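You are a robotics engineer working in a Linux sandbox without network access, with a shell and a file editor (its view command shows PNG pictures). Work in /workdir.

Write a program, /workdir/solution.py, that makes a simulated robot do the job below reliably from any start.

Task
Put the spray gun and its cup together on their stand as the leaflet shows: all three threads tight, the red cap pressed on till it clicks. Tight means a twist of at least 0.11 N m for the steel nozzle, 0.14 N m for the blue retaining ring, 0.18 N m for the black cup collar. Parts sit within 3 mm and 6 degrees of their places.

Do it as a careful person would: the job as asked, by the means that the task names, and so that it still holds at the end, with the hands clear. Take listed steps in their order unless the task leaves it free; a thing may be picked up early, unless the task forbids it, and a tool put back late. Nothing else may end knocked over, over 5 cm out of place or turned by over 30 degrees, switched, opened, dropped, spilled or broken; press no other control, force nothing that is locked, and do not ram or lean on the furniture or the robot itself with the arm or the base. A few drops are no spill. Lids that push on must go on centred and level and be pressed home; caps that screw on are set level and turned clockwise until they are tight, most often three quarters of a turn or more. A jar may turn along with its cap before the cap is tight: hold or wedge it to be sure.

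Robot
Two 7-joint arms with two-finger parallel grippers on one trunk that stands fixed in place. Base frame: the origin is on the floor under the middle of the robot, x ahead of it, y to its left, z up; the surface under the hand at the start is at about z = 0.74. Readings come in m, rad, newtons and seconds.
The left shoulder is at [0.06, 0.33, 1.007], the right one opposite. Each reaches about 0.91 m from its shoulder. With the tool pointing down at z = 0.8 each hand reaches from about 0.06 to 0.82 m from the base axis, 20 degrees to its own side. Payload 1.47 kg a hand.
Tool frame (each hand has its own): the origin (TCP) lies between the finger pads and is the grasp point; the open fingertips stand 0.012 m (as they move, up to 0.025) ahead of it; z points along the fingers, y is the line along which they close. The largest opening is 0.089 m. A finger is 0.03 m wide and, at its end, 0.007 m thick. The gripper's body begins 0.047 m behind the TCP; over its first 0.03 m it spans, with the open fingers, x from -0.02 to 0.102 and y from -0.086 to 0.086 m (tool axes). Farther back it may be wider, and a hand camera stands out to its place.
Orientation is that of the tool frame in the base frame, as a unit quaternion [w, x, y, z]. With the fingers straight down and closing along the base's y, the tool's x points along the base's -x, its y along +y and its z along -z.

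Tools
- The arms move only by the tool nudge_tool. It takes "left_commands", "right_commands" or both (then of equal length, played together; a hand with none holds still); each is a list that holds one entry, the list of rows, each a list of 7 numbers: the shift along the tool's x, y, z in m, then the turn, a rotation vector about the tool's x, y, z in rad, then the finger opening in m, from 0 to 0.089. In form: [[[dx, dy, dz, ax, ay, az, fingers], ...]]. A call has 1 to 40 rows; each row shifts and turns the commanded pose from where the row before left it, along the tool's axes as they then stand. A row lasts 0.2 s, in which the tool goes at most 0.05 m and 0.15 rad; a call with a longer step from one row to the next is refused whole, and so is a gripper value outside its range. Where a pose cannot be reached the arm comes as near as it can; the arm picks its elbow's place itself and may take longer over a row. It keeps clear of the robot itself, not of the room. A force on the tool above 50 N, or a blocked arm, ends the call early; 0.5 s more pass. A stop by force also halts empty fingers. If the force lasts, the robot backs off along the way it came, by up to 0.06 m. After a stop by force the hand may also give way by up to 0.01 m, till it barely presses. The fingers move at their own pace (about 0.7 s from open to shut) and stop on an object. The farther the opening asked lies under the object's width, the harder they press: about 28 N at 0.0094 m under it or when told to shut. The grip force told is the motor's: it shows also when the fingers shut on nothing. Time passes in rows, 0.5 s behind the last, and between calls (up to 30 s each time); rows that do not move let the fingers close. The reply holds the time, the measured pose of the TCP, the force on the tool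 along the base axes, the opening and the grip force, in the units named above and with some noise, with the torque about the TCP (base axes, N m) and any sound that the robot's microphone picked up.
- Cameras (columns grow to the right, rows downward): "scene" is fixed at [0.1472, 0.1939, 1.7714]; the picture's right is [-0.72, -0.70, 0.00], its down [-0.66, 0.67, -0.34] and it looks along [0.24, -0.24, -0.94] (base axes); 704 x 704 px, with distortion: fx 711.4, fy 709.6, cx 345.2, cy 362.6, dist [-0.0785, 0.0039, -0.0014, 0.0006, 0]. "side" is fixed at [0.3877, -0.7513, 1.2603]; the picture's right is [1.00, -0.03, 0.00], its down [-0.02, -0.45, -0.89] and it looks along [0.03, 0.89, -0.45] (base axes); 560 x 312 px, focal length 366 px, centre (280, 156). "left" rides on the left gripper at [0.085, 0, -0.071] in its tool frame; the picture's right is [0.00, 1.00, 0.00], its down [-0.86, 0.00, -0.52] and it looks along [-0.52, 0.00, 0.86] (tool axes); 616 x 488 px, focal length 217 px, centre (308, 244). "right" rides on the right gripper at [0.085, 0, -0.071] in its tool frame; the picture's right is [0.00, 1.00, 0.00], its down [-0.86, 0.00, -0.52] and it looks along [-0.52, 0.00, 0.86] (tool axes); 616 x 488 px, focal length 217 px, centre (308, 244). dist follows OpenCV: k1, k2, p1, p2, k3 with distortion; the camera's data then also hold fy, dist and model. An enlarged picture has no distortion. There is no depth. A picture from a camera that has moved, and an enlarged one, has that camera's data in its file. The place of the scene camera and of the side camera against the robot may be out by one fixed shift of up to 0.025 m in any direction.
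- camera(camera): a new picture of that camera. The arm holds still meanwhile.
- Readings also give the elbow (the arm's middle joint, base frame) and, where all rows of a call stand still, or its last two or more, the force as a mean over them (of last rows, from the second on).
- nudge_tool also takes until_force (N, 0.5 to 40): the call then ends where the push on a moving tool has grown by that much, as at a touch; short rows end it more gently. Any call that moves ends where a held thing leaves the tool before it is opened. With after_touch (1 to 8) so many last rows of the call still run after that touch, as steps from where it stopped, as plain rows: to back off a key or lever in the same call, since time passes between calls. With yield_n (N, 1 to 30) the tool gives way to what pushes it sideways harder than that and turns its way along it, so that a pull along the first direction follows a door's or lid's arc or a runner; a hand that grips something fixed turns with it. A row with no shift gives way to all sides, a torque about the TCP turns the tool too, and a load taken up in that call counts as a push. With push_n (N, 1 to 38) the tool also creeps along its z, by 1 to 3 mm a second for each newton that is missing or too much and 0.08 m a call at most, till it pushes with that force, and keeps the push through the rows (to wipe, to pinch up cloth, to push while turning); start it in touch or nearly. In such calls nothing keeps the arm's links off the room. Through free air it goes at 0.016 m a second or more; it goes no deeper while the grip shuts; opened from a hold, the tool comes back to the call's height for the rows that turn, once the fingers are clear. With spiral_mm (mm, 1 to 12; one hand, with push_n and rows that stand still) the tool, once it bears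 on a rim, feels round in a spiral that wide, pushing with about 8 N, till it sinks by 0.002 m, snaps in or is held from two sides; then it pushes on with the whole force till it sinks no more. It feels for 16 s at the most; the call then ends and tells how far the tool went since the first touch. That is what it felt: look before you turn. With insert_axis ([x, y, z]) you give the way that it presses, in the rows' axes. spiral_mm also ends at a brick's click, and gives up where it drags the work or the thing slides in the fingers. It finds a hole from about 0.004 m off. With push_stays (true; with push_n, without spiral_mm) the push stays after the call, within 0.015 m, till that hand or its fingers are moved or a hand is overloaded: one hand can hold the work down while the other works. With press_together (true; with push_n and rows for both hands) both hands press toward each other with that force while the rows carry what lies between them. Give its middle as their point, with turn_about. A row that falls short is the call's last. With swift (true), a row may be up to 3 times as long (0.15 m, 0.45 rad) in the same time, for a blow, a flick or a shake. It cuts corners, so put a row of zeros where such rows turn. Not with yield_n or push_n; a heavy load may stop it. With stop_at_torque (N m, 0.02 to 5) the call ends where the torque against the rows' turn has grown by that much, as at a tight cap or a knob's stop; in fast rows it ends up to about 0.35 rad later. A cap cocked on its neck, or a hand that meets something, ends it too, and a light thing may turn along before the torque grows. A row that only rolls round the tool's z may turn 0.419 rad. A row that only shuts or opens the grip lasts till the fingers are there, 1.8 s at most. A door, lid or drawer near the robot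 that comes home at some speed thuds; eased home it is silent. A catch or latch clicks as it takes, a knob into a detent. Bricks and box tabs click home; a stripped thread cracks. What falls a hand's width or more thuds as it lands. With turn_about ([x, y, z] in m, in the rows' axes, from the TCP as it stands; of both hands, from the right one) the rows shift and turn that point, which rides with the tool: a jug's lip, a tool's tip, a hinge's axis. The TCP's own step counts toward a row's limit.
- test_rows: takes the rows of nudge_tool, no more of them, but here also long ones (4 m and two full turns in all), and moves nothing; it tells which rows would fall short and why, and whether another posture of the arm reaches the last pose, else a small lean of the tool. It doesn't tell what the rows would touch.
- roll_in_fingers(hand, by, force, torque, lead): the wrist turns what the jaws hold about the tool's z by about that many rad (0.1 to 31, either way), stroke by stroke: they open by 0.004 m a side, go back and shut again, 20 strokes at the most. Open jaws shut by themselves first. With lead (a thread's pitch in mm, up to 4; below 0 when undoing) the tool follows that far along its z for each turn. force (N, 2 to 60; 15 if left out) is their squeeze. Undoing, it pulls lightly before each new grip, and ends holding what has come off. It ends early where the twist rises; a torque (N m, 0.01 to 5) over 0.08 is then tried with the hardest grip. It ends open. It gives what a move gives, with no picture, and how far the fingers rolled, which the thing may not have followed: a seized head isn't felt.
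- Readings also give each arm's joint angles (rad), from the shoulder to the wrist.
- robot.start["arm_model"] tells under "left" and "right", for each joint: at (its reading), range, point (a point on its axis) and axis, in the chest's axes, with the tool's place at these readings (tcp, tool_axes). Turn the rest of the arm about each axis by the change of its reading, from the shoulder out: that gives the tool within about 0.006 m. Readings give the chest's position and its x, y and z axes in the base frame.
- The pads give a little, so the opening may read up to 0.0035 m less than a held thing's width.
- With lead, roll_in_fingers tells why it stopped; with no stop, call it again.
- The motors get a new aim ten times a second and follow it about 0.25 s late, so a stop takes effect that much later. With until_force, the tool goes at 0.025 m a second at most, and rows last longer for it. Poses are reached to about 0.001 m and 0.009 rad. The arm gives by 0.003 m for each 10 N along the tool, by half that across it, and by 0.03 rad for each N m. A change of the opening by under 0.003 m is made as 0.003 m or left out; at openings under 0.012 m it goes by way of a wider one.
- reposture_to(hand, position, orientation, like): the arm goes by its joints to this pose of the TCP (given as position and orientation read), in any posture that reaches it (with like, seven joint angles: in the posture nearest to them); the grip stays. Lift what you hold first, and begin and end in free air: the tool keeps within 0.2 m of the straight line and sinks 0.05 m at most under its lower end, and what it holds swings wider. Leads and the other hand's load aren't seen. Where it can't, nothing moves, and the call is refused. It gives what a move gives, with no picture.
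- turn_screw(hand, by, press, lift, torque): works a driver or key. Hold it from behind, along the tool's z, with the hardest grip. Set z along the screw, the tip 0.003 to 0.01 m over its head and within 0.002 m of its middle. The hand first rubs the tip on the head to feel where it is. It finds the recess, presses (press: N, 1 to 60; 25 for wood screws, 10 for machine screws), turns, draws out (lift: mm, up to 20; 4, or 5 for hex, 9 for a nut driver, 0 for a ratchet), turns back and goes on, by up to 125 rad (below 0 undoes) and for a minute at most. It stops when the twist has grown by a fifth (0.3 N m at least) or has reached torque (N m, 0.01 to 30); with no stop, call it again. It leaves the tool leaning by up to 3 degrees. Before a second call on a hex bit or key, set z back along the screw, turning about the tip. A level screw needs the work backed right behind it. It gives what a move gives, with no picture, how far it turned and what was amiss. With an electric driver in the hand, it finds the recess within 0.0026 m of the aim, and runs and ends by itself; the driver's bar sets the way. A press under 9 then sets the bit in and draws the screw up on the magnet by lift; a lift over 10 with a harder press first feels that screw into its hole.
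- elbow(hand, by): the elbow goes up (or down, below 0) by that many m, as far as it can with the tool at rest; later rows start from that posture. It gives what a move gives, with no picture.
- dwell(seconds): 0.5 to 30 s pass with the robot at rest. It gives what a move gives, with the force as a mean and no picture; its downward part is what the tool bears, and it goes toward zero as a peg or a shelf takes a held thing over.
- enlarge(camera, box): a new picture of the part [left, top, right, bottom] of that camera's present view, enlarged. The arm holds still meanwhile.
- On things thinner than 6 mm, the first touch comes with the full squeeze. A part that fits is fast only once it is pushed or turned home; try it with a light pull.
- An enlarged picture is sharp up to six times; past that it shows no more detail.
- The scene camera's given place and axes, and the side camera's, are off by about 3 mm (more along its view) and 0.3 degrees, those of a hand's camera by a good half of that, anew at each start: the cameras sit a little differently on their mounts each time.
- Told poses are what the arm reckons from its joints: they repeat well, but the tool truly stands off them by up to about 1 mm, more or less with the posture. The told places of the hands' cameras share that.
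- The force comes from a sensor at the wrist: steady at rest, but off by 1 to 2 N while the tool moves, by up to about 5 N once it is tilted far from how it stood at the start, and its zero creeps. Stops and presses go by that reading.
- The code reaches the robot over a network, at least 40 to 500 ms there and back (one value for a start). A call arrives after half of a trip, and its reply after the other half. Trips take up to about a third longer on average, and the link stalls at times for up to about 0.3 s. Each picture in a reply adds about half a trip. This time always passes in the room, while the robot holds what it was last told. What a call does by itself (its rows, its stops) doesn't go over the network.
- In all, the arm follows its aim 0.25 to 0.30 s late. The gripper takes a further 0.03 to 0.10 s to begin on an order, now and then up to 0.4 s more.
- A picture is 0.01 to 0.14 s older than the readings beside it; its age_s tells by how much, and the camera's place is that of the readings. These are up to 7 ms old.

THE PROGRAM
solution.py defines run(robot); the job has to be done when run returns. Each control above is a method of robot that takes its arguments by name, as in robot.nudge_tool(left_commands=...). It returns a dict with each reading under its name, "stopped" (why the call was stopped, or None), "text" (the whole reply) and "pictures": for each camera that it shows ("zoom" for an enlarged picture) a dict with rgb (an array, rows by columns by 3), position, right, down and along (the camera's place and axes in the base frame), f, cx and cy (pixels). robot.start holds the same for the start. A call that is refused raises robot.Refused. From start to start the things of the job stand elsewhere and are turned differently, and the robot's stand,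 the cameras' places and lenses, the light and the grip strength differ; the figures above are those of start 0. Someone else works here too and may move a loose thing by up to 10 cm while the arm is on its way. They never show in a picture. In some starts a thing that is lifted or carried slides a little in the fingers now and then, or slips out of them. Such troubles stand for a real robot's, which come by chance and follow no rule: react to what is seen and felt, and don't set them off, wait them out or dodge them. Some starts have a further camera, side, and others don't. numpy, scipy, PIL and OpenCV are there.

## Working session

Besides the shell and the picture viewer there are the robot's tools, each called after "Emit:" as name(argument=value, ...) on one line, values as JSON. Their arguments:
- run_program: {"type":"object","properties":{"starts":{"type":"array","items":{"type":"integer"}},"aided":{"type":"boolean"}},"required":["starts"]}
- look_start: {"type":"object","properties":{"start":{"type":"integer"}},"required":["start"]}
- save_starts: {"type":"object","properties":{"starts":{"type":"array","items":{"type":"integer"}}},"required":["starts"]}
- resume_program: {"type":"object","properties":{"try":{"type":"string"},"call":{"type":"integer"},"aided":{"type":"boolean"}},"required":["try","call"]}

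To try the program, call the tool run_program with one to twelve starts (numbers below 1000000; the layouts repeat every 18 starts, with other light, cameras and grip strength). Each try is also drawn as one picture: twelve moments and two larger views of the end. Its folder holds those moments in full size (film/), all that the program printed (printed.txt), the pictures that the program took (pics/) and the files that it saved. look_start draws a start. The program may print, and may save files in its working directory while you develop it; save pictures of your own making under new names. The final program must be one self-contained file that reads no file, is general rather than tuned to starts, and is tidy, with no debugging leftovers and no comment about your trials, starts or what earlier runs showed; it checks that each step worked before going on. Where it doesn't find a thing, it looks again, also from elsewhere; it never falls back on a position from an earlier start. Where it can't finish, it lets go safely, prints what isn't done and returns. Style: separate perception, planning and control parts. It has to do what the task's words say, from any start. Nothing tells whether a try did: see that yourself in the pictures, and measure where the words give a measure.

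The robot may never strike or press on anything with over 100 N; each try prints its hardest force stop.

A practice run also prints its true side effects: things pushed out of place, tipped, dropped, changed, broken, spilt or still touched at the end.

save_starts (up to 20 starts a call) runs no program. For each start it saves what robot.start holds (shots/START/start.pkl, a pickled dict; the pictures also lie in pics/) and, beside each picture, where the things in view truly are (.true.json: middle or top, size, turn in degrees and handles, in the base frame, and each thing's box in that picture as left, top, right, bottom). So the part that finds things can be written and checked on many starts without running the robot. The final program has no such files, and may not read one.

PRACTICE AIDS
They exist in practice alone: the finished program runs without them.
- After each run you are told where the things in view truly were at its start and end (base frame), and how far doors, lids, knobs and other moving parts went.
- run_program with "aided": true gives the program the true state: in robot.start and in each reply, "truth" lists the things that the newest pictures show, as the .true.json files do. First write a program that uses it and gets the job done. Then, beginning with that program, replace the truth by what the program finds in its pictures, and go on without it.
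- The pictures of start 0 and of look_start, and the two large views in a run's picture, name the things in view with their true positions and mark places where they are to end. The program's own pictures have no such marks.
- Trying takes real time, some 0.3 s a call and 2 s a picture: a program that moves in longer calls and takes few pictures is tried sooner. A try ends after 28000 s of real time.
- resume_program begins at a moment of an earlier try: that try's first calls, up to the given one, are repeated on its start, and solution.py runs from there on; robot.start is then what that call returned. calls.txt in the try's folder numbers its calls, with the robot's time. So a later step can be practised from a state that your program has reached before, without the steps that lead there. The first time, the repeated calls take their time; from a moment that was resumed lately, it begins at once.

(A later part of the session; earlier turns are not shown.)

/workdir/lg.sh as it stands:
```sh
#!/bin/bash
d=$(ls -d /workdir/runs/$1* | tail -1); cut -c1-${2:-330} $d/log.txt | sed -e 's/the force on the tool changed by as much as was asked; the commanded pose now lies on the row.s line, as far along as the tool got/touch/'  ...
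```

Emit:
run_program(starts=[109,112,113,115,117,118,120,121,122,123,124,125], aided=true)

```text
start 109: the program ran to its end; ended at 896 s after 423 calls; force stops 0; side effects: none; picture: runs/027_start109/film.png
truly, at the start (base frame, m): needle spring middle [0.607, -0.034, 0.752], turned -60.0 degrees; paint needle middle [0.362, 0.073, 0.775], turned -64.0 degrees; white gasket middle [0.386, 0.024, 0.757], turned -64.0 degrees; black baffle ring middle [0.647, -0.04, 0.744], turned 170.0 degrees; brass air cap middle [0.414, -0.087, 0.758], turned -107.0 degrees; grey outer cup middle [0.586, 0.244, 0.772], turned -90.0 degrees; white cup liner middle [0.612, 0.038, 0.769], turned -123.0 degrees; green strainer middle [0.446, 0.266, 0.751], turned 111.0 degrees; yellow cup lid middle [0.352, 0.244, 0.758], turned -92.0 degrees; steel nozzle middle [0.43, -0.22, 0.752], turned 3.0 degrees; blue retaining ring middle [0.522, -0.128, 0.753], turned 11.0 degrees; black cup collar middle [0.623, 0.152, 0.748], turned 72.0 degrees; red spout cap middle [0.622, -0.213, 0.748], turned -161.0 degrees; parts block middle [0.364, 0.069, 0.748], turned -64.0 degrees; green thumb nut middle [0.523, -0.474, 0.748], turned 90.0 degrees; steel washer middle [0.59, -0.472, 0.757], turned 90.0 degrees
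truly, at the end (base frame, m): paint needle middle [0.52, 0.056, 0.867], turned -65.0 degrees; white gasket middle [0.52, 0.055, 0.867], turned -52.0 degrees; black baffle ring middle [0.52, 0.056, 0.873], turned -178.0 degrees; brass air cap middle [0.52, 0.055, 0.896], turned -89.0 degrees; grey outer cup middle [0.52, 0.161, 0.78], turned 141.0 degrees; white cup liner middle [0.52, 0.16, 0.785], turned 70.0 degrees; green strainer middle [0.519, 0.16, 0.819], turned -71.0 degrees; yellow cup lid middle [0.52, 0.16, 0.834], turned 97.0 degrees; steel nozzle middle [0.52, 0.055, 0.89], turned 13.0 degrees; blue retaining ring middle [0.52, 0.055, 0.873], turned 26.0 degrees; black cup collar middle [0.52, 0.161, 0.814], turned 60.0 degrees; red spout cap middle [0.52, 0.16, 0.853], turned -127.0 degrees; white mailer right inner wall middle [0.437, 0.519, 0.741], turned to 0.0 degrees (shut 90.0, open 0.0); white mailer right front ear middle [0.358, 0.583, 0.741], turned to -0.0 degrees (shut 90.0, open 0.0); white mailer right wall top middle [0.437, 0.548, 0.741], turned to 0.0 degrees (shut 90.0, open 0.0); green thumb nut middle [0.523, -0.474, 0.748], turned 90.0 degrees
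truly, parts that move: white mailer right inner wall turns from 90 (shut) to 0 (open) degrees: 0 at the start, 0 to 0 on the way, 0 at the end; white mailer right front ear turns from 90 (shut) to 0 (open) degrees: -0 at the start, -0 to -0 on the way, -0 at the end; white mailer right wall top turns from 90 (shut) to 0 (open) degrees: 0 at the start, 0 to 0 on the way, 0 at the end
[158] Trying again: the right arm was stopped: stopped in row 5 (right hand): the held thing left the tool; the commanded pose is now the measured one.
[220] Trying again: the right arm was stopped: stopped in row 5 (right hand): the held thing left the tool; the commanded pose is now the measured one.
[423] The gun and its cup are assembled.

start 112: the program ran to its end; ended at 937 s after 465 calls; force stops 0; side effects: none; picture: runs/027_start112/film.png
truly, at the start (base frame, m): needle spring middle [0.396, -0.202, 0.752], turned 66.0 degrees; paint needle middle [0.414, 0.135, 0.775], turned -89.0 degrees; white gasket middle [0.415, 0.08, 0.757], turned -89.0 degrees; black baffle ring middle [0.331, -0.035, 0.744], turned 128.0 degrees; brass air cap middle [0.424, -0.246, 0.758], turned -49.0 degrees; grey outer cup middle [0.363, 0.272, 0.772], turned 129.0 degrees; white cup liner middle [0.614, 0.329, 0.769], turned -76.0 degrees; green strainer middle [0.603, 0.083, 0.751], turned -60.0 degrees; yellow cup lid middle [0.336, 0.041, 0.758], turned 68.0 degrees; steel nozzle middle [0.445, -0.006, 0.752], turned 177.0 degrees; blue retaining ring middle [0.516, -0.176, 0.753], turned 58.0 degrees; black cup collar middle [0.632, 0.197, 0.748], turned -137.0 degrees; red spout cap middle [0.588, -0.224, 0.748], turned 38.0 degrees; parts block middle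 [0.414, 0.13, 0.748], turned -89.0 degrees; green thumb nut middle [0.523, -0.474, 0.748], turned 90.0 degrees
truly, at the end (base frame, m): needle spring middle [0.52, 0.055, 0.826], turned 86.0 degrees; paint needle middle [0.52, 0.055, 0.867], turned -100.0 degrees; white gasket middle [0.52, 0.055, 0.867], turned -104.0 degrees; black baffle ring middle [0.52, 0.056, 0.873], turned 124.0 degrees; brass air cap middle [0.52, 0.055, 0.896], turned 80.0 degrees; grey outer cup middle [0.52, 0.161, 0.78], turned -23.0 degrees; white cup liner middle [0.52, 0.161, 0.785], turned -53.0 degrees; green strainer middle [0.52, 0.161, 0.819], turned -6.0 degrees; yellow cup lid middle [0.52, 0.16, 0.834], turned 127.0 degrees; steel nozzle middle [0.52, 0.055, 0.89], turned 179.0 degrees; blue retaining ring middle [0.52, 0.055, 0.873], turned 81.0 degrees; black cup collar middle [0.52, 0.161, 0.814], turned -122.0 degrees; red spout cap middle [0.52, 0.16, 0.853], turned 72.0 degrees; white mailer right inner wall middle [0.437, 0.519, 0.741], turned to 0.0 degrees (shut 90.0, open 0.0); white mailer right front ear middle [0.358, 0.583, 0.741], turned to -0.0 degrees (shut 90.0, open 0.0); white mailer right wall top middle [0.437, 0.548, 0.741], turned to 0.0 degrees (shut 90.0, open 0.0)
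truly, parts that move: white mailer right inner wall turns from 90 (shut) to 0 (open) degrees: 0 at the start, 0 to 0 on the way, 0 at the end; white mailer right front ear turns from 90 (shut) to 0 (open) degrees: -0 at the start, -0 to -0 on the way, -0 at the end; white mailer right wall top turns from 90 (shut) to 0 (open) degrees: 0 at the start, 0 to 0 on the way, 0 at the end; white mailer right lid wing turns from 90 (shut) to 0 (open) degrees: 0 at the start, 0 to 0 on the way, 0 at the end
[271] Trying again: the left arm was stopped: stopped in row 5 (left hand): the held thing left the tool; the commanded pose is now the measured one.
[366] Trying again: the right arm was stopped: stopped in row 15 (left hand): the arm was blocked (arm near the other arm); the commanded pose is now the measured one.
[465] The gun and its cup are assembled.

start 113: the program ran to its end; ended at 302 s after 190 calls; force stops 0; side effects: none; picture: runs/027_start113/film.png
truly, at the start (base frame, m): needle spring middle [0.391, 0.145, 0.752], turned -83.0 degrees; paint needle middle [0.368, 0.017, 0.775], turned -105.0 degrees; white gasket middle [0.354, -0.036, 0.757], turned -105.0 degrees; black baffle ring middle [0.345, -0.216, 0.744], turned 71.0 degrees; brass air cap middle [0.412, -0.196, 0.758], turned 150.0 degrees; grey outer cup middle [0.567, 0.208, 0.772], turned -11.0 degrees; white cup liner middle [0.46, 0.23, 0.769], turned -64.0 degrees; green strainer middle [0.307, 0.156, 0.751], turned -21.0 degrees; yellow cup lid middle [0.453, 0.338, 0.758], turned 158.0 degrees; steel nozzle middle [0.54, -0.256, 0.752], turned 48.0 degrees; blue retaining ring middle [0.6, -0.208, 0.753], turned 115.0 degrees; black cup collar middle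 [0.593, 0.313, 0.748], turned -161.0 degrees; red spout cap middle [0.647, -0.102, 0.748], turned 42.0 degrees; parts block middle [0.367, 0.012, 0.748], turned -105.0 degrees
truly, at the end (base frame, m): needle spring middle [0.52, 0.005, 0.826], turned -67.0 degrees; paint needle middle [0.52, 0.005, 0.867], turned -102.0 degrees; white gasket middle [0.52, 0.005, 0.867], turned -110.0 degrees; black baffle ring middle [0.52, 0.005, 0.873], turned 82.0 degrees; brass air cap middle [0.412, -0.196, 0.758], turned 150.0 degrees; grey outer cup middle [0.567, 0.208, 0.772], turned -11.0 degrees; white cup liner middle [0.46, 0.23, 0.769], turned -64.0 degrees; green strainer middle [0.307, 0.156, 0.751], turned -21.0 degrees; yellow cup lid middle [0.453, 0.338, 0.758], turned 158.0 degrees; steel nozzle middle [0.516, -0.276, 0.751], turned 166.0 degrees; blue retaining ring middle [0.6, -0.208, 0.753], turned 115.0 degrees; black cup collar middle [0.593, 0.313, 0.748], turned -161.0 degrees; red spout cap middle [0.647, -0.102, 0.748], turned 42.0 degrees; white mailer right front ear middle [0.358, 0.533, 0.741], turned to -0.0 degrees (shut 90.0, open 0.0); white mailer right inner wall middle [0.437, 0.469, 0.741], turned to 0.0 degrees (shut 90.0, open 0.0); white mailer right wall top middle [0.437, 0.498, 0.741], turned to 0.0 degrees (shut 90.0, open 0.0)
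truly, parts that move: white mailer right front ear turns from 90 (shut) to 0 (open) degrees: -0 at the start, -0 to -0 on the way, -0 at the end; white mailer right inner wall turns from 90 (shut) to 0 (open) degrees: 0 at the start, 0 to 0 on the way, 0 at the end; white mailer right wall top turns from 90 (shut) to 0 (open) degrees: 0 at the start, 0 to 0 on the way, 0 at the end
[141] Trying again: the right arm was stopped: stopped in row 6 (right hand): the held thing left the tool; the commanded pose is now the measured one.
[154] Trying again: the steel nozzle was not found.
[166] Trying again: the steel nozzle was not found.
[177] Trying again: the steel nozzle was not found.
[187] Giving up: the steel nozzle was not found.
[190] Not done: fit the steel nozzle, fit the brass air cap, fit the blue retaining ring, fit the grey outer cup, fit the white cup liner, fit the green strainer, fit the yellow cup lid, fit the black cup collar, fit the red spout cap.

start 115: the program ran to its end; ended at 290 s after 129 calls; force stops 0; side effects: none; picture: runs/027_start115/film.png
truly, at the start (base frame, m): needle spring middle [0.376, -0.172, 0.752], turned -174.0 degrees; paint needle middle [0.389, 0.063, 0.775], turned -75.0 degrees; white gasket middle [0.404, 0.01, 0.757], turned -75.0 degrees; black baffle ring middle [0.312, 0.141, 0.744], turned -7.0 degrees; brass air cap middle [0.529, -0.261, 0.758], turned -67.0 degrees; grey outer cup middle [0.622, 0.176, 0.772], turned -2.0 degrees; white cup liner middle [0.398, 0.184, 0.769], turned -161.0 degrees; green strainer middle [0.522, 0.175, 0.751], turned 5.0 degrees; yellow cup lid middle [0.346, -0.077, 0.758], turned 137.0 degrees; steel nozzle middle [0.537, -0.208, 0.752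], turned 173.0 degrees; blue retaining ring middle [0.652, -0.299, 0.753], turned 100.0 degrees; black cup collar middle [0.635, -0.021, 0.748], turned 12.0 degrees; red spout cap middle [0.346, -0.267, 0.748], turned 110.0 degrees; parts block middle [0.39, 0.058, 0.748], turned -75.0 degrees
truly, at the end (base frame, m): needle spring middle [0.451, -0.102, 0.745], turned 138.0 degrees; paint needle middle [0.389, 0.063, 0.775], turned -75.0 degrees; white gasket middle [0.404, 0.01, 0.757], turned -75.0 degrees; black baffle ring middle [0.312, 0.141, 0.744], turned -7.0 degrees; brass air cap middle [0.529, -0.261, 0.758], turned -67.0 degrees; grey outer cup middle [0.622, 0.176, 0.772], turned -2.0 degrees; white cup liner middle [0.398, 0.184, 0.769], turned -161.0 degrees; green strainer middle [0.522, 0.175, 0.751], turned 5.0 degrees; yellow cup lid middle [0.346, -0.077, 0.758], turned 137.0 degrees; steel nozzle middle [0.537, -0.208, 0.752], turned 173.0 degrees; blue retaining ring middle [0.652, -0.299, 0.753], turned 100.0 degrees; black cup collar middle [0.635, -0.021, 0.748], turned 12.0 degrees; red spout cap middle [0.346, -0.267, 0.748], turned 110.0 degrees; white mailer right front ear middle [0.358, 0.483, 0.741], turned to -0.0 degrees (shut 90.0, open 0.0); white mailer right inner wall middle [0.437, 0.419, 0.741], turned to 0.0 degrees (shut 90.0, open 0.0); white mailer right wall top middle [0.437, 0.448, 0.741], turned to 0.0 degrees (shut 90.0, open 0.0)
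truly, parts that move: white mailer right front ear turns from 90 (shut) to 0 (open) degrees: -0 at the start, -0 to -0 on the way, -0 at the end; white mailer right inner wall turns from 90 (shut) to 0 (open) degrees: 0 at the start, 0 to 0 on the way, 0 at the end; white mailer right wall top turns from 90 (shut) to 0 (open) degrees: 0 at the start, 0 to 0 on the way, 0 at the end
[49] Trying again: the right arm was stopped: stopped in row 5 (right hand): the held thing left the tool; the commanded pose is now the measured one.
[72] Trying again: the fingers did not close on the needle spring.
[85] Trying again: there is no room for the fingers at the needle spring.
[105] Trying again: the fingers did not close on the needle spring.
[127] Giving up: the fingers did not close on the needle spring.
[129] Not done: fit the needle spring, fit the paint needle, fit the white gasket, fit the black baffle ring, fit the steel nozzle, fit the brass air cap, fit the blue retaining ring, fit the grey outer cup, fit the white cup liner, fit the green strainer, fit the yellow cup lid, fit the black cup collar, fit the red spout cap.

start 117: the program ran to its end; ended at 853 s after 364 calls; force stops 0; side effects: none; picture: runs/027_start117/film.png
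truly, at the start (base frame, m): needle spring middle [0.445, -0.344, 0.752], turned -125.0 degrees; paint needle middle [0.44, -0.07, 0.775], turned -96.0 degrees; white gasket middle [0.435, -0.124, 0.757], turned -96.0 degrees; black baffle ring middle [0.712, -0.277, 0.744], turned -44.0 degrees; brass air cap middle [0.377, -0.102, 0.758], turned -102.0 degrees; grey outer cup middle [0.669, 0.033, 0.772], turned 171.0 degrees; white cup liner middle [0.64, 0.174, 0.769], turned 20.0 degrees; green strainer middle [0.463, 0.227, 0.751], turned 70.0 degrees; yellow cup lid middle [0.445, 0.112, 0.758], turned 22.0 degrees; steel nozzle middle [0.428, -0.246, 0.752], turned 123.0 degrees; blue retaining ring middle [0.529, -0.307, 0.753], turned -136.0 degrees; black cup collar middle [0.661, -0.134, 0.748], turned -170.0 degrees; red spout cap middle [0.51, -0.106, 0.748], turned -115.0 degrees; parts block middle [0.44, -0.075, 0.748], turned -96.0 degrees
truly, at the end (base frame, m): needle spring middle [0.57, -0.045, 0.826], turned -72.0 degrees; paint needle middle [0.57, -0.045, 0.867], turned -111.0 degrees; white gasket middle [0.57, -0.044, 0.867], turned -94.0 degrees; black baffle ring middle [0.57, -0.044, 0.873], turned -22.0 degrees; brass air cap middle [0.57, -0.045, 0.896], turned -95.0 degrees; grey outer cup middle [0.57, 0.06, 0.78], turned -5.0 degrees; white cup liner middle [0.571, 0.061, 0.785], turned -155.0 degrees; green strainer middle [0.571, 0.061, 0.819], turned -98.0 degrees; yellow cup lid middle [0.57, 0.06, 0.834], turned -138.0 degrees; steel nozzle middle [0.57, -0.045, 0.89], turned 127.0 degrees; blue retaining ring middle [0.57, -0.045, 0.873], turned -113.0 degrees; black cup collar middle [0.57, 0.06, 0.814], turned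 172.0 degrees; red spout cap middle [0.57, 0.06, 0.853], turned -115.0 degrees; white mailer right front ear middle [0.408, 0.483, 0.741], turned to -0.0 degrees (shut 90.0, open 0.0); white mailer right inner wall middle [0.487, 0.419, 0.741], turned to 0.0 degrees (shut 90.0, open 0.0); white mailer right wall top middle [0.487, 0.448, 0.741], turned to 0.0 degrees (shut 90.0, open 0.0)
truly, parts that move: white mailer right front ear turns from 90 (shut) to 0 (open) degrees: -0 at the start, -0 to -0 on the way, -0 at the end; white mailer right inner wall turns from 90 (shut) to 0 (open) degrees: 0 at the start, 0 to 0 on the way, 0 at the end; white mailer right wall top turns from 90 (shut) to 0 (open) degrees: 0 at the start, 0 to 0 on the way, 0 at the end
[364] The gun and its cup are assembled.

start 118: the program ran to its end; ended at 835 s after 363 calls; force stops 0; side effects: none; picture: runs/027_start118/film.png
truly, at the start (base frame, m): needle spring middle [0.649, -0.037, 0.752], turned -149.0 degrees; paint needle middle [0.427, -0.039, 0.775], turned -98.0 degrees; white gasket middle [0.419, -0.094, 0.757], turned -98.0 degrees; black baffle ring middle [0.535, -0.272, 0.744], turned -136.0 degrees; brass air cap middle [0.409, -0.296, 0.758], turned -169.0 degrees; grey outer cup middle [0.627, 0.136, 0.772], turned 176.0 degrees; white cup liner middle [0.665, -0.218, 0.769], turned 149.0 degrees; green strainer middle [0.407, 0.125, 0.751], turned -8.0 degrees; yellow cup lid middle [0.53, 0.227, 0.758], turned 82.0 degrees; steel nozzle middle [0.709, -0.018, 0.752], turned 109.0 degrees; blue retaining ring middle [0.416, -0.17, 0.753], turned 2.0 degrees; black cup collar middle [0.647, 0.049, 0.748], turned -6.0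 degrees; red spout cap middle [0.703, -0.294, 0.748], turned 155.0 degrees; white mailer front wall middle [0.407, 0.54, 0.741], turned to 0.0 degrees (shut 90.0, open 0.0); white mailer middle [0.487, 0.54, 0.741], turned -90.0 degrees; white mailer right front ear middle [0.408, 0.433, 0.741], turned to -0.0 degrees (shut 90.0, open 0.0)
truly, at the end (base frame, m): needle spring middle [0.57, -0.095, 0.826], turned -153.0 degrees; paint needle middle [0.57, -0.095, 0.867], turned -98.0 degrees; white gasket middle [0.57, -0.095, 0.867], turned -103.0 degrees; black baffle ring middle [0.57, -0.094, 0.873], turned -113.0 degrees; brass air cap middle [0.57, -0.095, 0.896], turned 91.0 degrees; grey outer cup middle [0.571, 0.01, 0.78], turned 87.0 degrees; white cup liner middle [0.571, 0.01, 0.785], turned 12.0 degrees; green strainer middle [0.57, 0.01, 0.819], turned -166.0 degrees; yellow cup lid middle [0.571, 0.011, 0.834], turned -92.0 degrees; steel nozzle middle [0.57, -0.095, 0.89], turned 107.0 degrees; blue retaining ring middle [0.57, -0.095, 0.873], turned 3.0 degrees; black cup collar middle [0.571, 0.01, 0.814], turned -23.0 degrees; red spout cap middle [0.571, 0.011, 0.853], turned 178.0 degrees; white mailer right front ear middle [0.408, 0.433, 0.741], turned to -0.0 degrees (shut 90.0, open 0.0); white mailer front wall middle [0.407, 0.54, 0.741], turned to 0.0 degrees (shut 90.0, open 0.0); white mailer right outer wall middle [0.487, 0.427, 0.741], turned to -0.0 degrees (shut 90.0, open 0.0)
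truly, parts that move: white mailer front wall turns from 90 (shut) to 0 (open) degrees: 0 at the start, 0 to 0 on the way, 0 at the end; white mailer right front ear turns from 90 (shut) to 0 (open) degrees: -0 at the start, -0 to -0 on the way, -0 at the end; white mailer right inner wall turns from 90 (shut) to 0 (open) degrees: 0 at the start, 0 to 0 on the way, 0 at the end; white mailer right wall top turns from 90 (shut) to 0 (open) degrees: 0 at the start, 0 to 0 on the way, 0 at the end; white mailer right outer wall turns from 90 (shut) to 0 (open) degrees: -0 at the start, -0 to -0 on the way, -0 at the end
[363] The gun and its cup are assembled.

start 120: the program ran to its end; ended at 239 s after 115 calls; force stops 0; side effects: none; picture: runs/027_start120/film.png
truly, at the start (base frame, m): needle spring middle [0.418, -0.141, 0.752], turned -2.0 degrees; paint needle middle [0.403, 0.001, 0.775], turned -82.0 degrees; white gasket middle [0.411, -0.053, 0.757], turned -82.0 degrees; black baffle ring middle [0.608, -0.267, 0.744], turned 139.0 degrees; brass air cap middle [0.313, -0.123, 0.758], turned 90.0 degrees; grey outer cup middle [0.538, 0.292, 0.772], turned -105.0 degrees; white cup liner middle [0.38, 0.155, 0.769], turned 134.0 degrees; green strainer middle [0.439, 0.313, 0.751], turned 126.0 degrees; yellow cup lid middle [0.573, 0.177, 0.758], turned -158.0 degrees; steel nozzle middle [0.615, -0.09, 0.752], turned -5.0 degrees; blue retaining ring middle [0.39, -0.274, 0.753], turned 43.0 degrees; black cup collar middle [0.604, 0.038, 0.748], turned -5.0 degrees; red spout cap middle [0.374, -0.186, 0.748], turned -65.0 degrees; parts block middle [0.404, -0.004, 0.748], turned -82.0 degrees
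truly, at the end (base frame, m): needle spring middle [0.52, -0.045, 0.826], turned -5.0 degrees; paint needle middle [0.436, -0.008, 0.753], turned -84.0 degrees; white gasket middle [0.411, -0.053, 0.757], turned -82.0 degrees; black baffle ring middle [0.608, -0.267, 0.744], turned 139.0 degrees; brass air cap middle [0.313, -0.123, 0.758], turned 90.0 degrees; grey outer cup middle [0.538, 0.292, 0.772], turned -105.0 degrees; white cup liner middle [0.38, 0.155, 0.769], turned 134.0 degrees; green strainer middle [0.439, 0.313, 0.751], turned 126.0 degrees; yellow cup lid middle [0.573, 0.177, 0.758], turned -158.0 degrees; steel nozzle middle [0.615, -0.09, 0.752], turned -5.0 degrees; blue retaining ring middle [0.39, -0.274, 0.753], turned 43.0 degrees; black cup collar middle [0.604, 0.038, 0.748], turned -5.0 degrees; red spout cap middle [0.374, -0.186, 0.748], turned -65.0 degrees; white mailer right front ear middle [0.358, 0.483, 0.741], turned to -0.0 degrees (shut 90.0, open 0.0); white mailer right inner wall middle [0.437, 0.419, 0.741], turned to 0.0 degrees (shut 90.0, open 0.0); white mailer right wall top middle [0.437, 0.448, 0.741], turned to 0.0 degrees (shut 90.0, open 0.0)
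truly, parts that move: white mailer right front ear turns from 90 (shut) to 0 (open) degrees: -0 at the start, -0 to -0 on the way, -0 at the end; white mailer right inner wall turns from 90 (shut) to 0 (open) degrees: 0 at the start, 0 to 0 on the way, 0 at the end; white mailer right wall top turns from 90 (shut) to 0 (open) degrees: 0 at the start, 0 to 0 on the way, 0 at the end
[66] Trying again: the left arm was stopped: stopped in row 3 (left hand): the held thing left the tool; the commanded pose is now the measured one.
[78] Trying again: the paint needle was not found.
[89] Trying again: there is no room for the fingers at the paint needle.
[99] Trying again: there is no room for the fingers at the paint needle.
[111] Giving up: there is no room for the fingers at the paint needle.
[115] Not done: fit the paint needle, fit the white gasket, fit the black baffle ring, fit the steel nozzle, fit the brass air cap, fit the blue retaining ring, fit the grey outer cup, fit the white cup liner, fit the green strainer, fit the yellow cup lid, fit the black cup collar, fit the red spout cap.

start 121: the program ran to its end; ended at 949 s after 417 calls; force stops 0; side effects: none; picture: runs/027_start121/film.png
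truly, at the start (base frame, m): needle spring middle [0.397, -0.212, 0.752], turned -121.0 degrees; paint needle middle [0.485, 0.004, 0.775], turned -92.0 degrees; white gasket middle [0.483, -0.051, 0.757], turned -92.0 degrees; black baffle ring middle [0.701, -0.193, 0.744], turned 62.0 degrees; brass air cap middle [0.568, -0.163, 0.758], turned 18.0 degrees; grey outer cup middle [0.669, 0.078, 0.772], turned 55.0 degrees; white cup liner middle [0.68, -0.01, 0.769], turned -56.0 degrees; green strainer middle [0.684, 0.243, 0.751], turned 108.0 degrees; yellow cup lid middle [0.397, 0.151, 0.758], turned -50.0 degrees; steel nozzle middle [0.494, 0.154, 0.752], turned -83.0 degrees; blue retaining ring middle [0.45, -0.135, 0.753], turned -152.0 degrees; black cup collar middle [0.601, 0.318, 0.748], turned -169.0 degrees; red spout cap middle [0.463, -0.277, 0.748], turned 115.0 degrees; parts block middle [0.485, -0.001, 0.748], turned -92.0 degrees
truly, at the end (base frame, m): needle spring middle [0.57, 0.006, 0.826], turned -99.0 degrees; paint needle middle [0.57, 0.005, 0.867], turned -85.0 degrees; white gasket middle [0.569, 0.005, 0.867], turned -91.0 degrees; black baffle ring middle [0.57, 0.006, 0.873], turned 84.0 degrees; brass air cap middle [0.57, 0.005, 0.896], turned 89.0 degrees; grey outer cup middle [0.57, 0.11, 0.78], turned -61.0 degrees; white cup liner middle [0.57, 0.11, 0.785], turned 119.0 degrees; green strainer middle [0.57, 0.11, 0.819], turned -59.0 degrees; yellow cup lid middle [0.57, 0.11, 0.834], turned -179.0 degrees; steel nozzle middle [0.57, 0.005, 0.89], turned -100.0 degrees; blue retaining ring middle [0.57, 0.005, 0.873], turned -139.0 degrees; black cup collar middle [0.57, 0.11, 0.814], turned 67.0 degrees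; red spout cap middle [0.57, 0.11, 0.853], turned 149.0 degrees; white mailer right front ear middle [0.408, 0.533, 0.741], turned to -0.0 degrees (shut 90.0, open 0.0); white mailer right inner wall middle [0.487, 0.469, 0.741], turned to 0.0 degrees (shut 90.0, open 0.0); white mailer right wall top middle [0.487, 0.498, 0.741], turned to 0.0 degrees (shut 90.0, open 0.0)
truly, parts that move: white mailer right front ear turns from 90 (shut) to 0 (open) degrees: -0 at the start, -0 to -0 on the way, -0 at the end; white mailer right inner wall turns from 90 (shut) to 0 (open) degrees: 0 at the start, 0 to 0 on the way, 0 at the end; white mailer right wall top turns from 90 (shut) to 0 (open) degrees: 0 at the start, 0 to 0 on the way, 0 at the end
[257] Trying again: the green strainer is not where it was.
[322] Trying again: the left arm was stopped: stopped in row 7 (left hand): the held thing left the tool; the commanded pose is now the measured one.
[417] The gun and its cup are assembled.

start 122: the program ran to its end; ended at 250 s after 92 calls; force stops 0; side effects: none; picture: runs/027_start122/film.png
truly, at the start (base frame, m): needle spring middle [0.641, 0.08, 0.752], turned -120.0 degrees; paint needle middle [0.378, 0.199, 0.775], turned -69.0 degrees; white gasket middle [0.397, 0.148, 0.757], turned -69.0 degrees; black baffle ring middle [0.398, -0.152, 0.744], turned 128.0 degrees; brass air cap middle [0.524, -0.15, 0.758], turned -99.0 degrees; grey outer cup middle [0.487, 0.309, 0.772], turned -79.0 degrees; white cup liner middle [0.613, 0.208, 0.769], turned 119.0 degrees; green strainer middle [0.423, 0.403, 0.751], turned 104.0 degrees; yellow cup lid middle [0.544, 0.441, 0.758], turned 164.0 degrees; steel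 nozzle middle [0.573, -0.171, 0.752], turned 112.0 degrees; blue retaining ring middle [0.498, -0.084, 0.753], turned -179.0 degrees; black cup collar middle [0.609, 0.314, 0.748], turned 4.0 degrees; red spout cap middle [0.353, -0.094, 0.748], turned -130.0 degrees; parts block middle [0.379, 0.195, 0.748], turned -69.0 degrees; green thumb nut middle [0.523, -0.424, 0.748], turned 90.0 degrees; steel washer middle [0.59, -0.422, 0.757], turned 90.0 degrees
truly, at the end (base frame, m): needle spring middle [0.641, 0.08, 0.752], turned -120.0 degrees; paint needle middle [0.378, 0.199, 0.775], turned -69.0 degrees; white gasket middle [0.397, 0.148, 0.757], turned -69.0 degrees; black baffle ring middle [0.398, -0.152, 0.744], turned 128.0 degrees; brass air cap middle [0.524, -0.15, 0.758], turned -99.0 degrees; grey outer cup middle [0.487, 0.309, 0.772], turned -79.0 degrees; white cup liner middle [0.613, 0.208, 0.769], turned 119.0 degrees; green strainer middle [0.423, 0.403, 0.751], turned 104.0 degrees; yellow cup lid middle [0.544, 0.441, 0.758], turned 164.0 degrees; steel nozzle middle [0.573, -0.171, 0.752], turned 112.0 degrees; blue retaining ring middle [0.498, -0.084, 0.753], turned -179.0 degrees; black cup collar middle [0.609, 0.314, 0.748], turned 4.0 degrees; red spout cap middle [0.353, -0.094, 0.748], turned -130.0 degrees; green thumb nut middle [0.523, -0.424, 0.748], turned 90.0 degrees; white mailer right inner wall middle [0.437, 0.569, 0.741], turned to 0.0 degrees (shut 90.0, open 0.0); white mailer right wall top middle [0.437, 0.598, 0.741], turned to 0.0 degrees (shut 90.0, open 0.0)
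truly, parts that move: white mailer right inner wall turns from 90 (shut) to 0 (open) degrees: 0 at the start, 0 to 0 on the way, 0 at the end; white mailer right wall top turns from 90 (shut) to 0 (open) degrees: 0 at the start, 0 to 0 on the way, 0 at the end
[44] Trying again: there is no room for the fingers at the needle spring.
[56] Trying again: there is no room for the fingers at the needle spring.
[68] Trying again: there is no room for the fingers at the needle spring.
[79] Trying again: there is no room for the fingers at the needle spring.
[89] Giving up: there is no room for the fingers at the needle spring.
[92] Not done: fit the needle spring, fit the paint needle, fit the white gasket, fit the black baffle ring, fit the steel nozzle, fit the brass air cap, fit the blue retaining ring, fit the grey outer cup, fit the white cup liner, fit the green strainer, fit the yellow cup lid, fit the black cup collar, fit the red spout cap.

start 123: the program ran to its end; ended at 745 s after 323 calls; force stops 0; side effects: none; picture: runs/027_start123/film.png
truly, at the start (base frame, m): needle spring middle [0.494, 0.365, 0.752], turned 79.0 degrees; paint needle middle [0.461, 0.128, 0.775], turned -87.0 degrees; white gasket middle [0.464, 0.073, 0.757], turned -87.0 degrees; black baffle ring middle [0.432, 0.394, 0.744], turned -7.0 degrees; brass air cap middle [0.458, -0.032, 0.758], turned -68.0 degrees; grey outer cup middle [0.45, 0.28, 0.772], turned 23.0 degrees; white cup liner middle [0.615, 0.349, 0.769], turned -21.0 degrees; green strainer middle [0.374, 0.033, 0.751], turned -115.0 degrees; yellow cup lid middle [0.612, -0.086, 0.758], turned 6.0 degrees; steel nozzle middle [0.656, 0.005, 0.752], turned -91.0 degrees;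 blue retaining ring middle [0.443, -0.17, 0.753], turned 78.0 degrees; black cup collar middle [0.706, 0.355, 0.748], turned 94.0 degrees; red spout cap middle [0.531, -0.134, 0.748], turned -75.0 degrees; white mailer right inner wall middle [0.487, 0.569, 0.741], turned to 0.0 degrees (shut 90.0, open 0.0); white mailer right wall top middle [0.487, 0.598, 0.741], turned to 0.0 degrees (shut 90.0, open 0.0); white mailer right front ear middle [0.408, 0.633, 0.741], turned to -0.0 degrees (shut 90.0, open 0.0)
truly, at the end (base frame, m): needle spring middle [0.57, 0.105, 0.826], turned 61.0 degrees; paint needle middle [0.57, 0.105, 0.867], turned -89.0 degrees; white gasket middle [0.57, 0.105, 0.867], turned -76.0 degrees; black baffle ring middle [0.57, 0.105, 0.873], turned -46.0 degrees; brass air cap middle [0.57, 0.105, 0.896], turned -90.0 degrees; grey outer cup middle [0.57, 0.21, 0.78], turned -119.0 degrees; white cup liner middle [0.569, 0.21, 0.785], turned 160.0 degrees; green strainer middle [0.569, 0.21, 0.819], turned 114.0 degrees; yellow cup lid middle [0.569, 0.21, 0.834], turned -135.0 degrees; steel nozzle middle [0.57, 0.105, 0.89], turned -90.0 degrees; blue retaining ring middle [0.57, 0.105, 0.873], turned 99.0 degrees; black cup collar middle [0.57, 0.21, 0.814], turned 98.0 degrees; red spout cap middle [0.531, -0.134, 0.748], turned -75.0 degrees; white mailer right inner wall middle [0.487, 0.569, 0.741], turned to 0.0 degrees (shut 90.0, open 0.0); white mailer right front ear middle [0.408, 0.633, 0.741], turned to -0.0 degrees (shut 90.0, open 0.0); green thumb nut middle [0.573, -0.424, 0.748], turned 90.0 degrees
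truly, parts that move: white mailer right inner wall turns from 90 (shut) to 0 (open) degrees: 0 at the start, 0 to 0 on the way, 0 at the end; white mailer right wall top turns from 90 (shut) to 0 (open) degrees: 0 at the start, 0 to 0 on the way, 0 at the end; white mailer right front ear turns from 90 (shut) to 0 (open) degrees: -0 at the start, -0 to -0 on the way, -0 at the end; white mailer right outer wall turns from 90 (shut) to 0 (open) degrees: -0 at the start, -0 to -0 on the way, -0 at the end; white mailer right lid wing turns from 90 (shut) to 0 (open) degrees: 0 at the start, 0 to 0 on the way, 0 at the end
[310] Trying again: the right arm fell short by 0.020 m.
[313] Trying again: the right arm fell short by 0.018 m.
[316] Trying again: the right arm fell short by 0.017 m.
[319] Trying again: the right arm fell short by 0.016 m.
[322] Giving up: the right arm fell short by 0.016 m.
[323] Not done: fit the black cup collar, fit the red spout cap.

start 124: the program ran to its end; ended at 996 s after 464 calls; force stops 0; side effects: none; picture: runs/027_start124/film.png
truly, at the start (base frame, m): needle spring middle [0.412, 0.008, 0.752], turned 59.0 degrees; paint needle middle [0.47, 0.077, 0.775], turned -102.0 degrees; white gasket middle [0.459, 0.023, 0.757], turned -102.0 degrees; black baffle ring middle [0.492, -0.17, 0.744], turned 16.0 degrees; brass air cap middle [0.502, -0.254, 0.758], turned 163.0 degrees; grey outer cup middle [0.638, 0.207, 0.772], turned 17.0 degrees; white cup liner middle [0.602, 0.35, 0.769], turned 169.0 degrees; green strainer middle [0.388, 0.272, 0.751], turned 81.0 degrees; yellow cup lid middle [0.379, 0.115, 0.758], turned 36.0 degrees; steel nozzle middle [0.651, -0.191, 0.752], turned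 130.0 degrees; blue retaining ring middle [0.693, -0.084, 0.753], turned -30.0 degrees; black cup collar middle [0.715, 0.033, 0.748], turned -7.0 degrees; red spout cap middle [0.653, -0.023, 0.748], turned 46.0 degrees; parts block middle [0.469, 0.072, 0.748], turned -102.0 degrees; white mailer right inner wall middle [0.487, 0.469, 0.741], turned to 0.0 degrees (shut 90.0, open 0.0)
truly, at the end (base frame, m): needle spring middle [0.57, 0.005, 0.826], turned 55.0 degrees; paint needle middle [0.57, 0.005, 0.867], turned -94.0 degrees; white gasket middle [0.57, 0.005, 0.867], turned -87.0 degrees; black baffle ring middle [0.571, 0.005, 0.873], turned 28.0 degrees; brass air cap middle [0.57, 0.005, 0.896], turned -90.0 degrees; grey outer cup middle [0.569, 0.11, 0.78], turned -95.0 degrees; white cup liner middle [0.569, 0.11, 0.785], turned -7.0 degrees; green strainer middle [0.569, 0.11, 0.819], turned 29.0 degrees; yellow cup lid middle [0.425, 0.234, 0.758], turned 63.0 degrees; steel nozzle middle [0.57, 0.005, 0.89], turned 143.0 degrees; blue retaining ring middle [0.57, 0.005, 0.873], turned -19.0 degrees; black cup collar middle [0.565, 0.112, 0.824], turned 46.0 degrees; red spout cap middle [0.653, -0.023, 0.748], turned 46.0 degrees; white mailer right front ear middle [0.408, 0.533, 0.741], turned to -0.0 degrees (shut 90.0, open 0.0); white mailer right inner wall middle [0.487, 0.469, 0.741], turned to 0.0 degrees (shut 90.0, open 0.0); white mailer right wall top middle [0.487, 0.498, 0.741], turned to 0.0 degrees (shut 90.0, open 0.0)
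truly, parts that move: white mailer right inner wall turns from 90 (shut) to 0 (open) degrees: 0 at the start, 0 to 0 on the way, 0 at the end; white mailer right front ear turns from 90 (shut) to 0 (open) degrees: -0 at the start, -0 to -0 on the way, -0 at the end; white mailer right wall top turns from 90 (shut) to 0 (open) degrees: 0 at the start, 0 to 0 on the way, 0 at the end; white mailer right back ear turns from 90 (shut) to 0 (open) degrees: 0 at the start, 0 to 0 on the way, 0 at the end
[220] Trying again: the left arm was stopped: stopped in row 4 (left hand): the held thing left the tool; the commanded pose is now the measured one.
[338] Trying again: the left arm was stopped: stopped in row 14 (left hand): the held thing left the tool; the commanded pose is now the measured one.
[354] Trying again: the black cup collar is not where it was.
[370] Trying again: the black cup collar is not where it was.
[403] Trying again: the black cup collar does not go on.
[463] Giving up: the black cup collar does not sit in its place.
[464] Not done: fit the black cup collar, fit the red spout cap.

start 125: the program ran to its end; ended at 934 s after 388 calls; force stops 0; side effects: none; picture: runs/027_start125/film.png
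truly, at the start (base frame, m): needle spring middle [0.437, -0.071, 0.752], turned 154.0 degrees; paint needle middle [0.367, 0.023, 0.775], turned -90.0 degrees; white gasket middle [0.367, -0.032, 0.757], turned -90.0 degrees; black baffle ring middle [0.452, 0.204, 0.744], turned -89.0 degrees; brass air cap middle [0.446, -0.159, 0.758], turned -156.0 degrees; grey outer cup middle [0.634, -0.047, 0.772], turned 24.0 degrees; white cup liner middle [0.507, 0.269, 0.769], turned -72.0 degrees; green strainer middle [0.401, 0.301, 0.751], turned -158.0 degrees; yellow cup lid middle [0.61, 0.245, 0.758], turned -118.0 degrees; steel nozzle middle [0.617, -0.191, 0.752], turned 82.0 degrees; blue retaining ring middle [0.545, -0.184, 0.753], turned -72.0 degrees; black cup collar middle [0.606, 0.156, 0.748], turned 112.0 degrees; red spout cap middle [0.368, -0.243, 0.748], turned 29.0 degrees; parts block middle [0.367, 0.018, 0.748], turned -90.0 degrees
truly, at the end (base frame, m): needle spring middle [0.52, 0.005, 0.826], turned 160.0 degrees; paint needle middle [0.52, 0.005, 0.867], turned -84.0 degrees; white gasket middle [0.52, 0.005, 0.867], turned -80.0 degrees; black baffle ring middle [0.52, 0.005, 0.873], turned -106.0 degrees; brass air cap middle [0.52, 0.005, 0.896], turned -88.0 degrees; grey outer cup middle [0.521, 0.111, 0.78], turned -46.0 degrees; white cup liner middle [0.521, 0.111, 0.785], turned 119.0 degrees; green strainer middle [0.521, 0.111, 0.819], turned 26.0 degrees; yellow cup lid middle [0.521, 0.111, 0.834], turned 63.0 degrees; steel nozzle middle [0.52, 0.005, 0.89], turned 94.0 degrees; blue retaining ring middle [0.52, 0.005, 0.873], turned -47.0 degrees; black cup collar middle [0.521, 0.111, 0.814], turned 34.0 degrees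; red spout cap middle [0.521, 0.111, 0.853], turned 52.0 degrees; white mailer right front ear middle [0.358, 0.533, 0.741], turned to -0.0 degrees (shut 90.0, open 0.0); white mailer right inner wall middle [0.437, 0.469, 0.741], turned to 0.0 degrees (shut 90.0, open 0.0); white mailer right wall top middle [0.437, 0.498, 0.741], turned to 0.0 degrees (shut 90.0, open 0.0)
truly, parts that move: white mailer right front ear turns from 90 (shut) to 0 (open) degrees: -0 at the start, -0 to -0 on the way, -0 at the end; white mailer right inner wall turns from 90 (shut) to 0 (open) degrees: 0 at the start, 0 to 0 on the way, 0 at the end; white mailer right wall top turns from 90 (shut) to 0 (open) degrees: 0 at the start, 0 to 0 on the way, 0 at the end; white mailer right lid wing turns from 90 (shut) to 0 (open) degrees: 0 at the start, 0 to 0 on the way, 0 at the end
[247] Trying again: the fingers did not close on the green strainer.
[388] The gun and its cup are assembled.
```

```bash
cd /workdir
for s in 109 112 113 115 120 121 124; do echo "== $s"; ./lg.sh 027_start$s 170 | grep -B3 "held thing left" | grep -v PRINT | grep -v "^--" | cut -c1-150; done; grep -h "plan " runs/027_start122/log.txt; grep -h survey runs/027_start122/log.txt
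```

```text
== 109
[145] plan brass air cap [414.7, -86.6, 740.0] right roll 5.0 lean 0 aside 0 room 24 t 318.7
[148]   measure brass air cap v148 ([413.9, -87.2, 740.0], 'shift', [-0.8, -0.7, 0.0], 0.84) true ([0.1, 0.2, 0.0], 0)
[150]   measure brass air cap v150 ([414.1, -87.2, 740.0], 'shift', [0.2, 0.0, 0.0], 0.78) true ([-0.1, 0.2, 0.0], 0)
[158]     right | stopped in row 5 (right hand): the held thing left the tool; the commanded pose is now the measured one | F [0.4, -0.5, -0.4]
[206] plan blue retaining ring [393.2, -100.6, 740.0] right roll 2.0 lean 0 aside 0 room 40 t 422.4
[209]   measure blue retaining ring v209 ([393.5, -100.1, 740.0], 'shift', [0.3, 0.5, 0.0], 0.6) true ([-0.5, 0.1, 0.0], 0)
[211]   measure blue retaining ring v211 ([393.3, -100.5, 740.0], 'shift', [-0.2, -0.4, 0.0], 0.66) true ([-0.3, 0.5, 0.0], 0)
[220]     right | heard: thud stopped in row 5 (right hand): the held thing left the tool; the commanded pose is now the measured one | F [-0.1, 0.0, 
== 112
[259] plan green strainer [601.6, 83.7, 740.0] left roll 1.8 lean 0 aside 0 room 9 t 589.6
[263]   measure green strainer v263 ([601.8, 82.9, 740.0], 'shift', [0.2, -0.8, 0.0], 0.9) true ([1.2, 0.1, 0.0], 0)
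[265]   measure green strainer v265 ([602.2, 83.1, 740.0], 'shift', [0.4, 0.2, 0.0], 0.84) true ([0.8, -0.1, 0.0], 0)
[271]     left | stopped in row 5 (left hand): the held thing left the tool; the commanded pose is now the measured one | F [0.4, -0.1, -0.1]
== 113
[128] plan steel nozzle [540.5, -255.7, 740.0] right roll 1.1 lean 0 aside 0 room 25 t 199.9
[131]   measure steel nozzle v131 ([539.5, -256.0, 740.0], 'shift', [-1.0, -0.3, 0.0], 0.75) true ([0.5, -0.0, 0.0], 0)
[133]   measure steel nozzle v133 ([539.3, -255.7, 740.0], 'shift', [-0.2, 0.3, 0.0], 0.82) true ([0.7, -0.3, 0.0], 0)
[141]     right | stopped in row 6 (right hand): the held thing left the tool; the commanded pose is now the measured one | F [-0.5, 0.2, 0.4]
== 115
[39] plan needle spring [376.2, -173.4, 740.0] right roll 5.7 lean 0 aside 0 room 51 t 69.3
[41]   measure needle spring v041 ([375.9, -172.5, 740.0], 'shift', [-0.3, 0.9, 0.0], 0.75) true ([0.1, 0.5, 0.0], 0)
[43]   measure needle spring v043 ([375.8, -172.5, 740.0], 'shift', [-0.1, 0.0, 0.0], 0.79) true ([0.2, 0.5, 0.0], 0)
[49]     right | heard: thud stopped in row 5 (right hand): the held thing left the tool; the commanded pose is now the measured one | F [0.5, -0.4, 0
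== 120
[54] plan paint needle [403.8, 1.9, 746.0] left roll 0.6 lean 0 aside 0 room 4 t 99.1
[59]   measure paint needle v059 ([403.7, 0.6, 746.0], 'shift', [-0.1, -1.3, 0.0], 0.74) true ([-0.7, 0.4, 0.0], 0)
[61]   measure paint needle v061 ([403.7, 1.4, 746.0], 'shift', [0.0, 0.8, 0.0], 0.8) true ([-0.7, -0.4, 0.0], 0)
[66]     left | heard: thud stopped in row 3 (left hand): the held thing left the tool; the commanded pose is now the measured one | F [-0.2, -0.2, -0
== 121
[307] plan black cup collar [601.4, 317.8, 740.0] left roll 5.4 lean 0 aside 0 room 51 t 715.9
[310]   measure black cup collar v310 ([600.4, 318.0, 740.0], 'shift', [-1.0, 0.2, 0.0], 0.62) true ([0.6, 0.0, 0.0], 0)
[312]   measure black cup collar v312 ([602.1, 318.8, 740.0], 'shift', [1.8, 0.8, 0.0], 0.53) true ([-1.1, -0.8, 0.0], 0)
[322]     left | heard: thud stopped in row 7 (left hand): the held thing left the tool; the commanded pose is now the measured one | F [0.1, 0.0, -0.
== 124
[208] plan grey outer cup [638.3, 207.2, 740.0] left roll 5.7 lean 0 aside 0 room 44 t 505.3
[213]   measure grey outer cup v213 ([638.3, 207.2, 740.0], 'shift', [-0.0, 0.0, 0.0], 0.53) true ([-0.3, -0.2, 0.0], 0)
[215]   measure grey outer cup v215 ([638.3, 207.1, 740.0], 'shift', [0.0, -0.0, 0.0], 0.61) true ([-0.3, -0.1, 0.0], 0)
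[220]     left | heard: thud stopped in row 4 (left hand): the held thing left the tool; the commanded pose is now the measured one | F [-0.3, 0.5, 0.
[327] plan black cup collar [424.6, 232.7, 740.0] left roll 5.2 lean 0 aside 0 room 41 t 691.9
[330]   measure black cup collar v330 ([423.4, 232.0, 740.0], 'shift', [-1.2, -0.6, 0.0], 0.71) true ([-0.4, -0.0, 0.0], 0)
[332]   measure black cup collar v332 ([423.4, 232.3, 740.0], 'shift', [0.0, 0.3, 0.0], 0.52) true ([-0.4, -0.3, 0.0], 0)
[338]     left | stopped in row 14 (left hand): the held thing left the tool; the commanded pose is now the measured one | F [-0.8, 0.4, 0.6]
[44] plan needle spring [485.9, 245.1, 740.0] None t 61.7
[56] plan needle spring [487.4, 245.1, 740.0] None t 100.9
[68] plan needle spring [642.8, 79.9, 740.0] None t 142.6
[79] plan needle spring [642.0, 80.9, 740.0] None t 179.8
[89] plan needle spring [486.2, 244.6, 740.0] None t 215.2
[44] survey: missing [] sheets 1 clutter 9076 block True
[56] survey: missing [] sheets 2 clutter 9129 block True
[68] survey: missing [] sheets 2 clutter 8726 block True
[79] survey: missing [] sheets 1 clutter 9135 block True
[89] survey: missing [] sheets 1 clutter 9069 block True
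```

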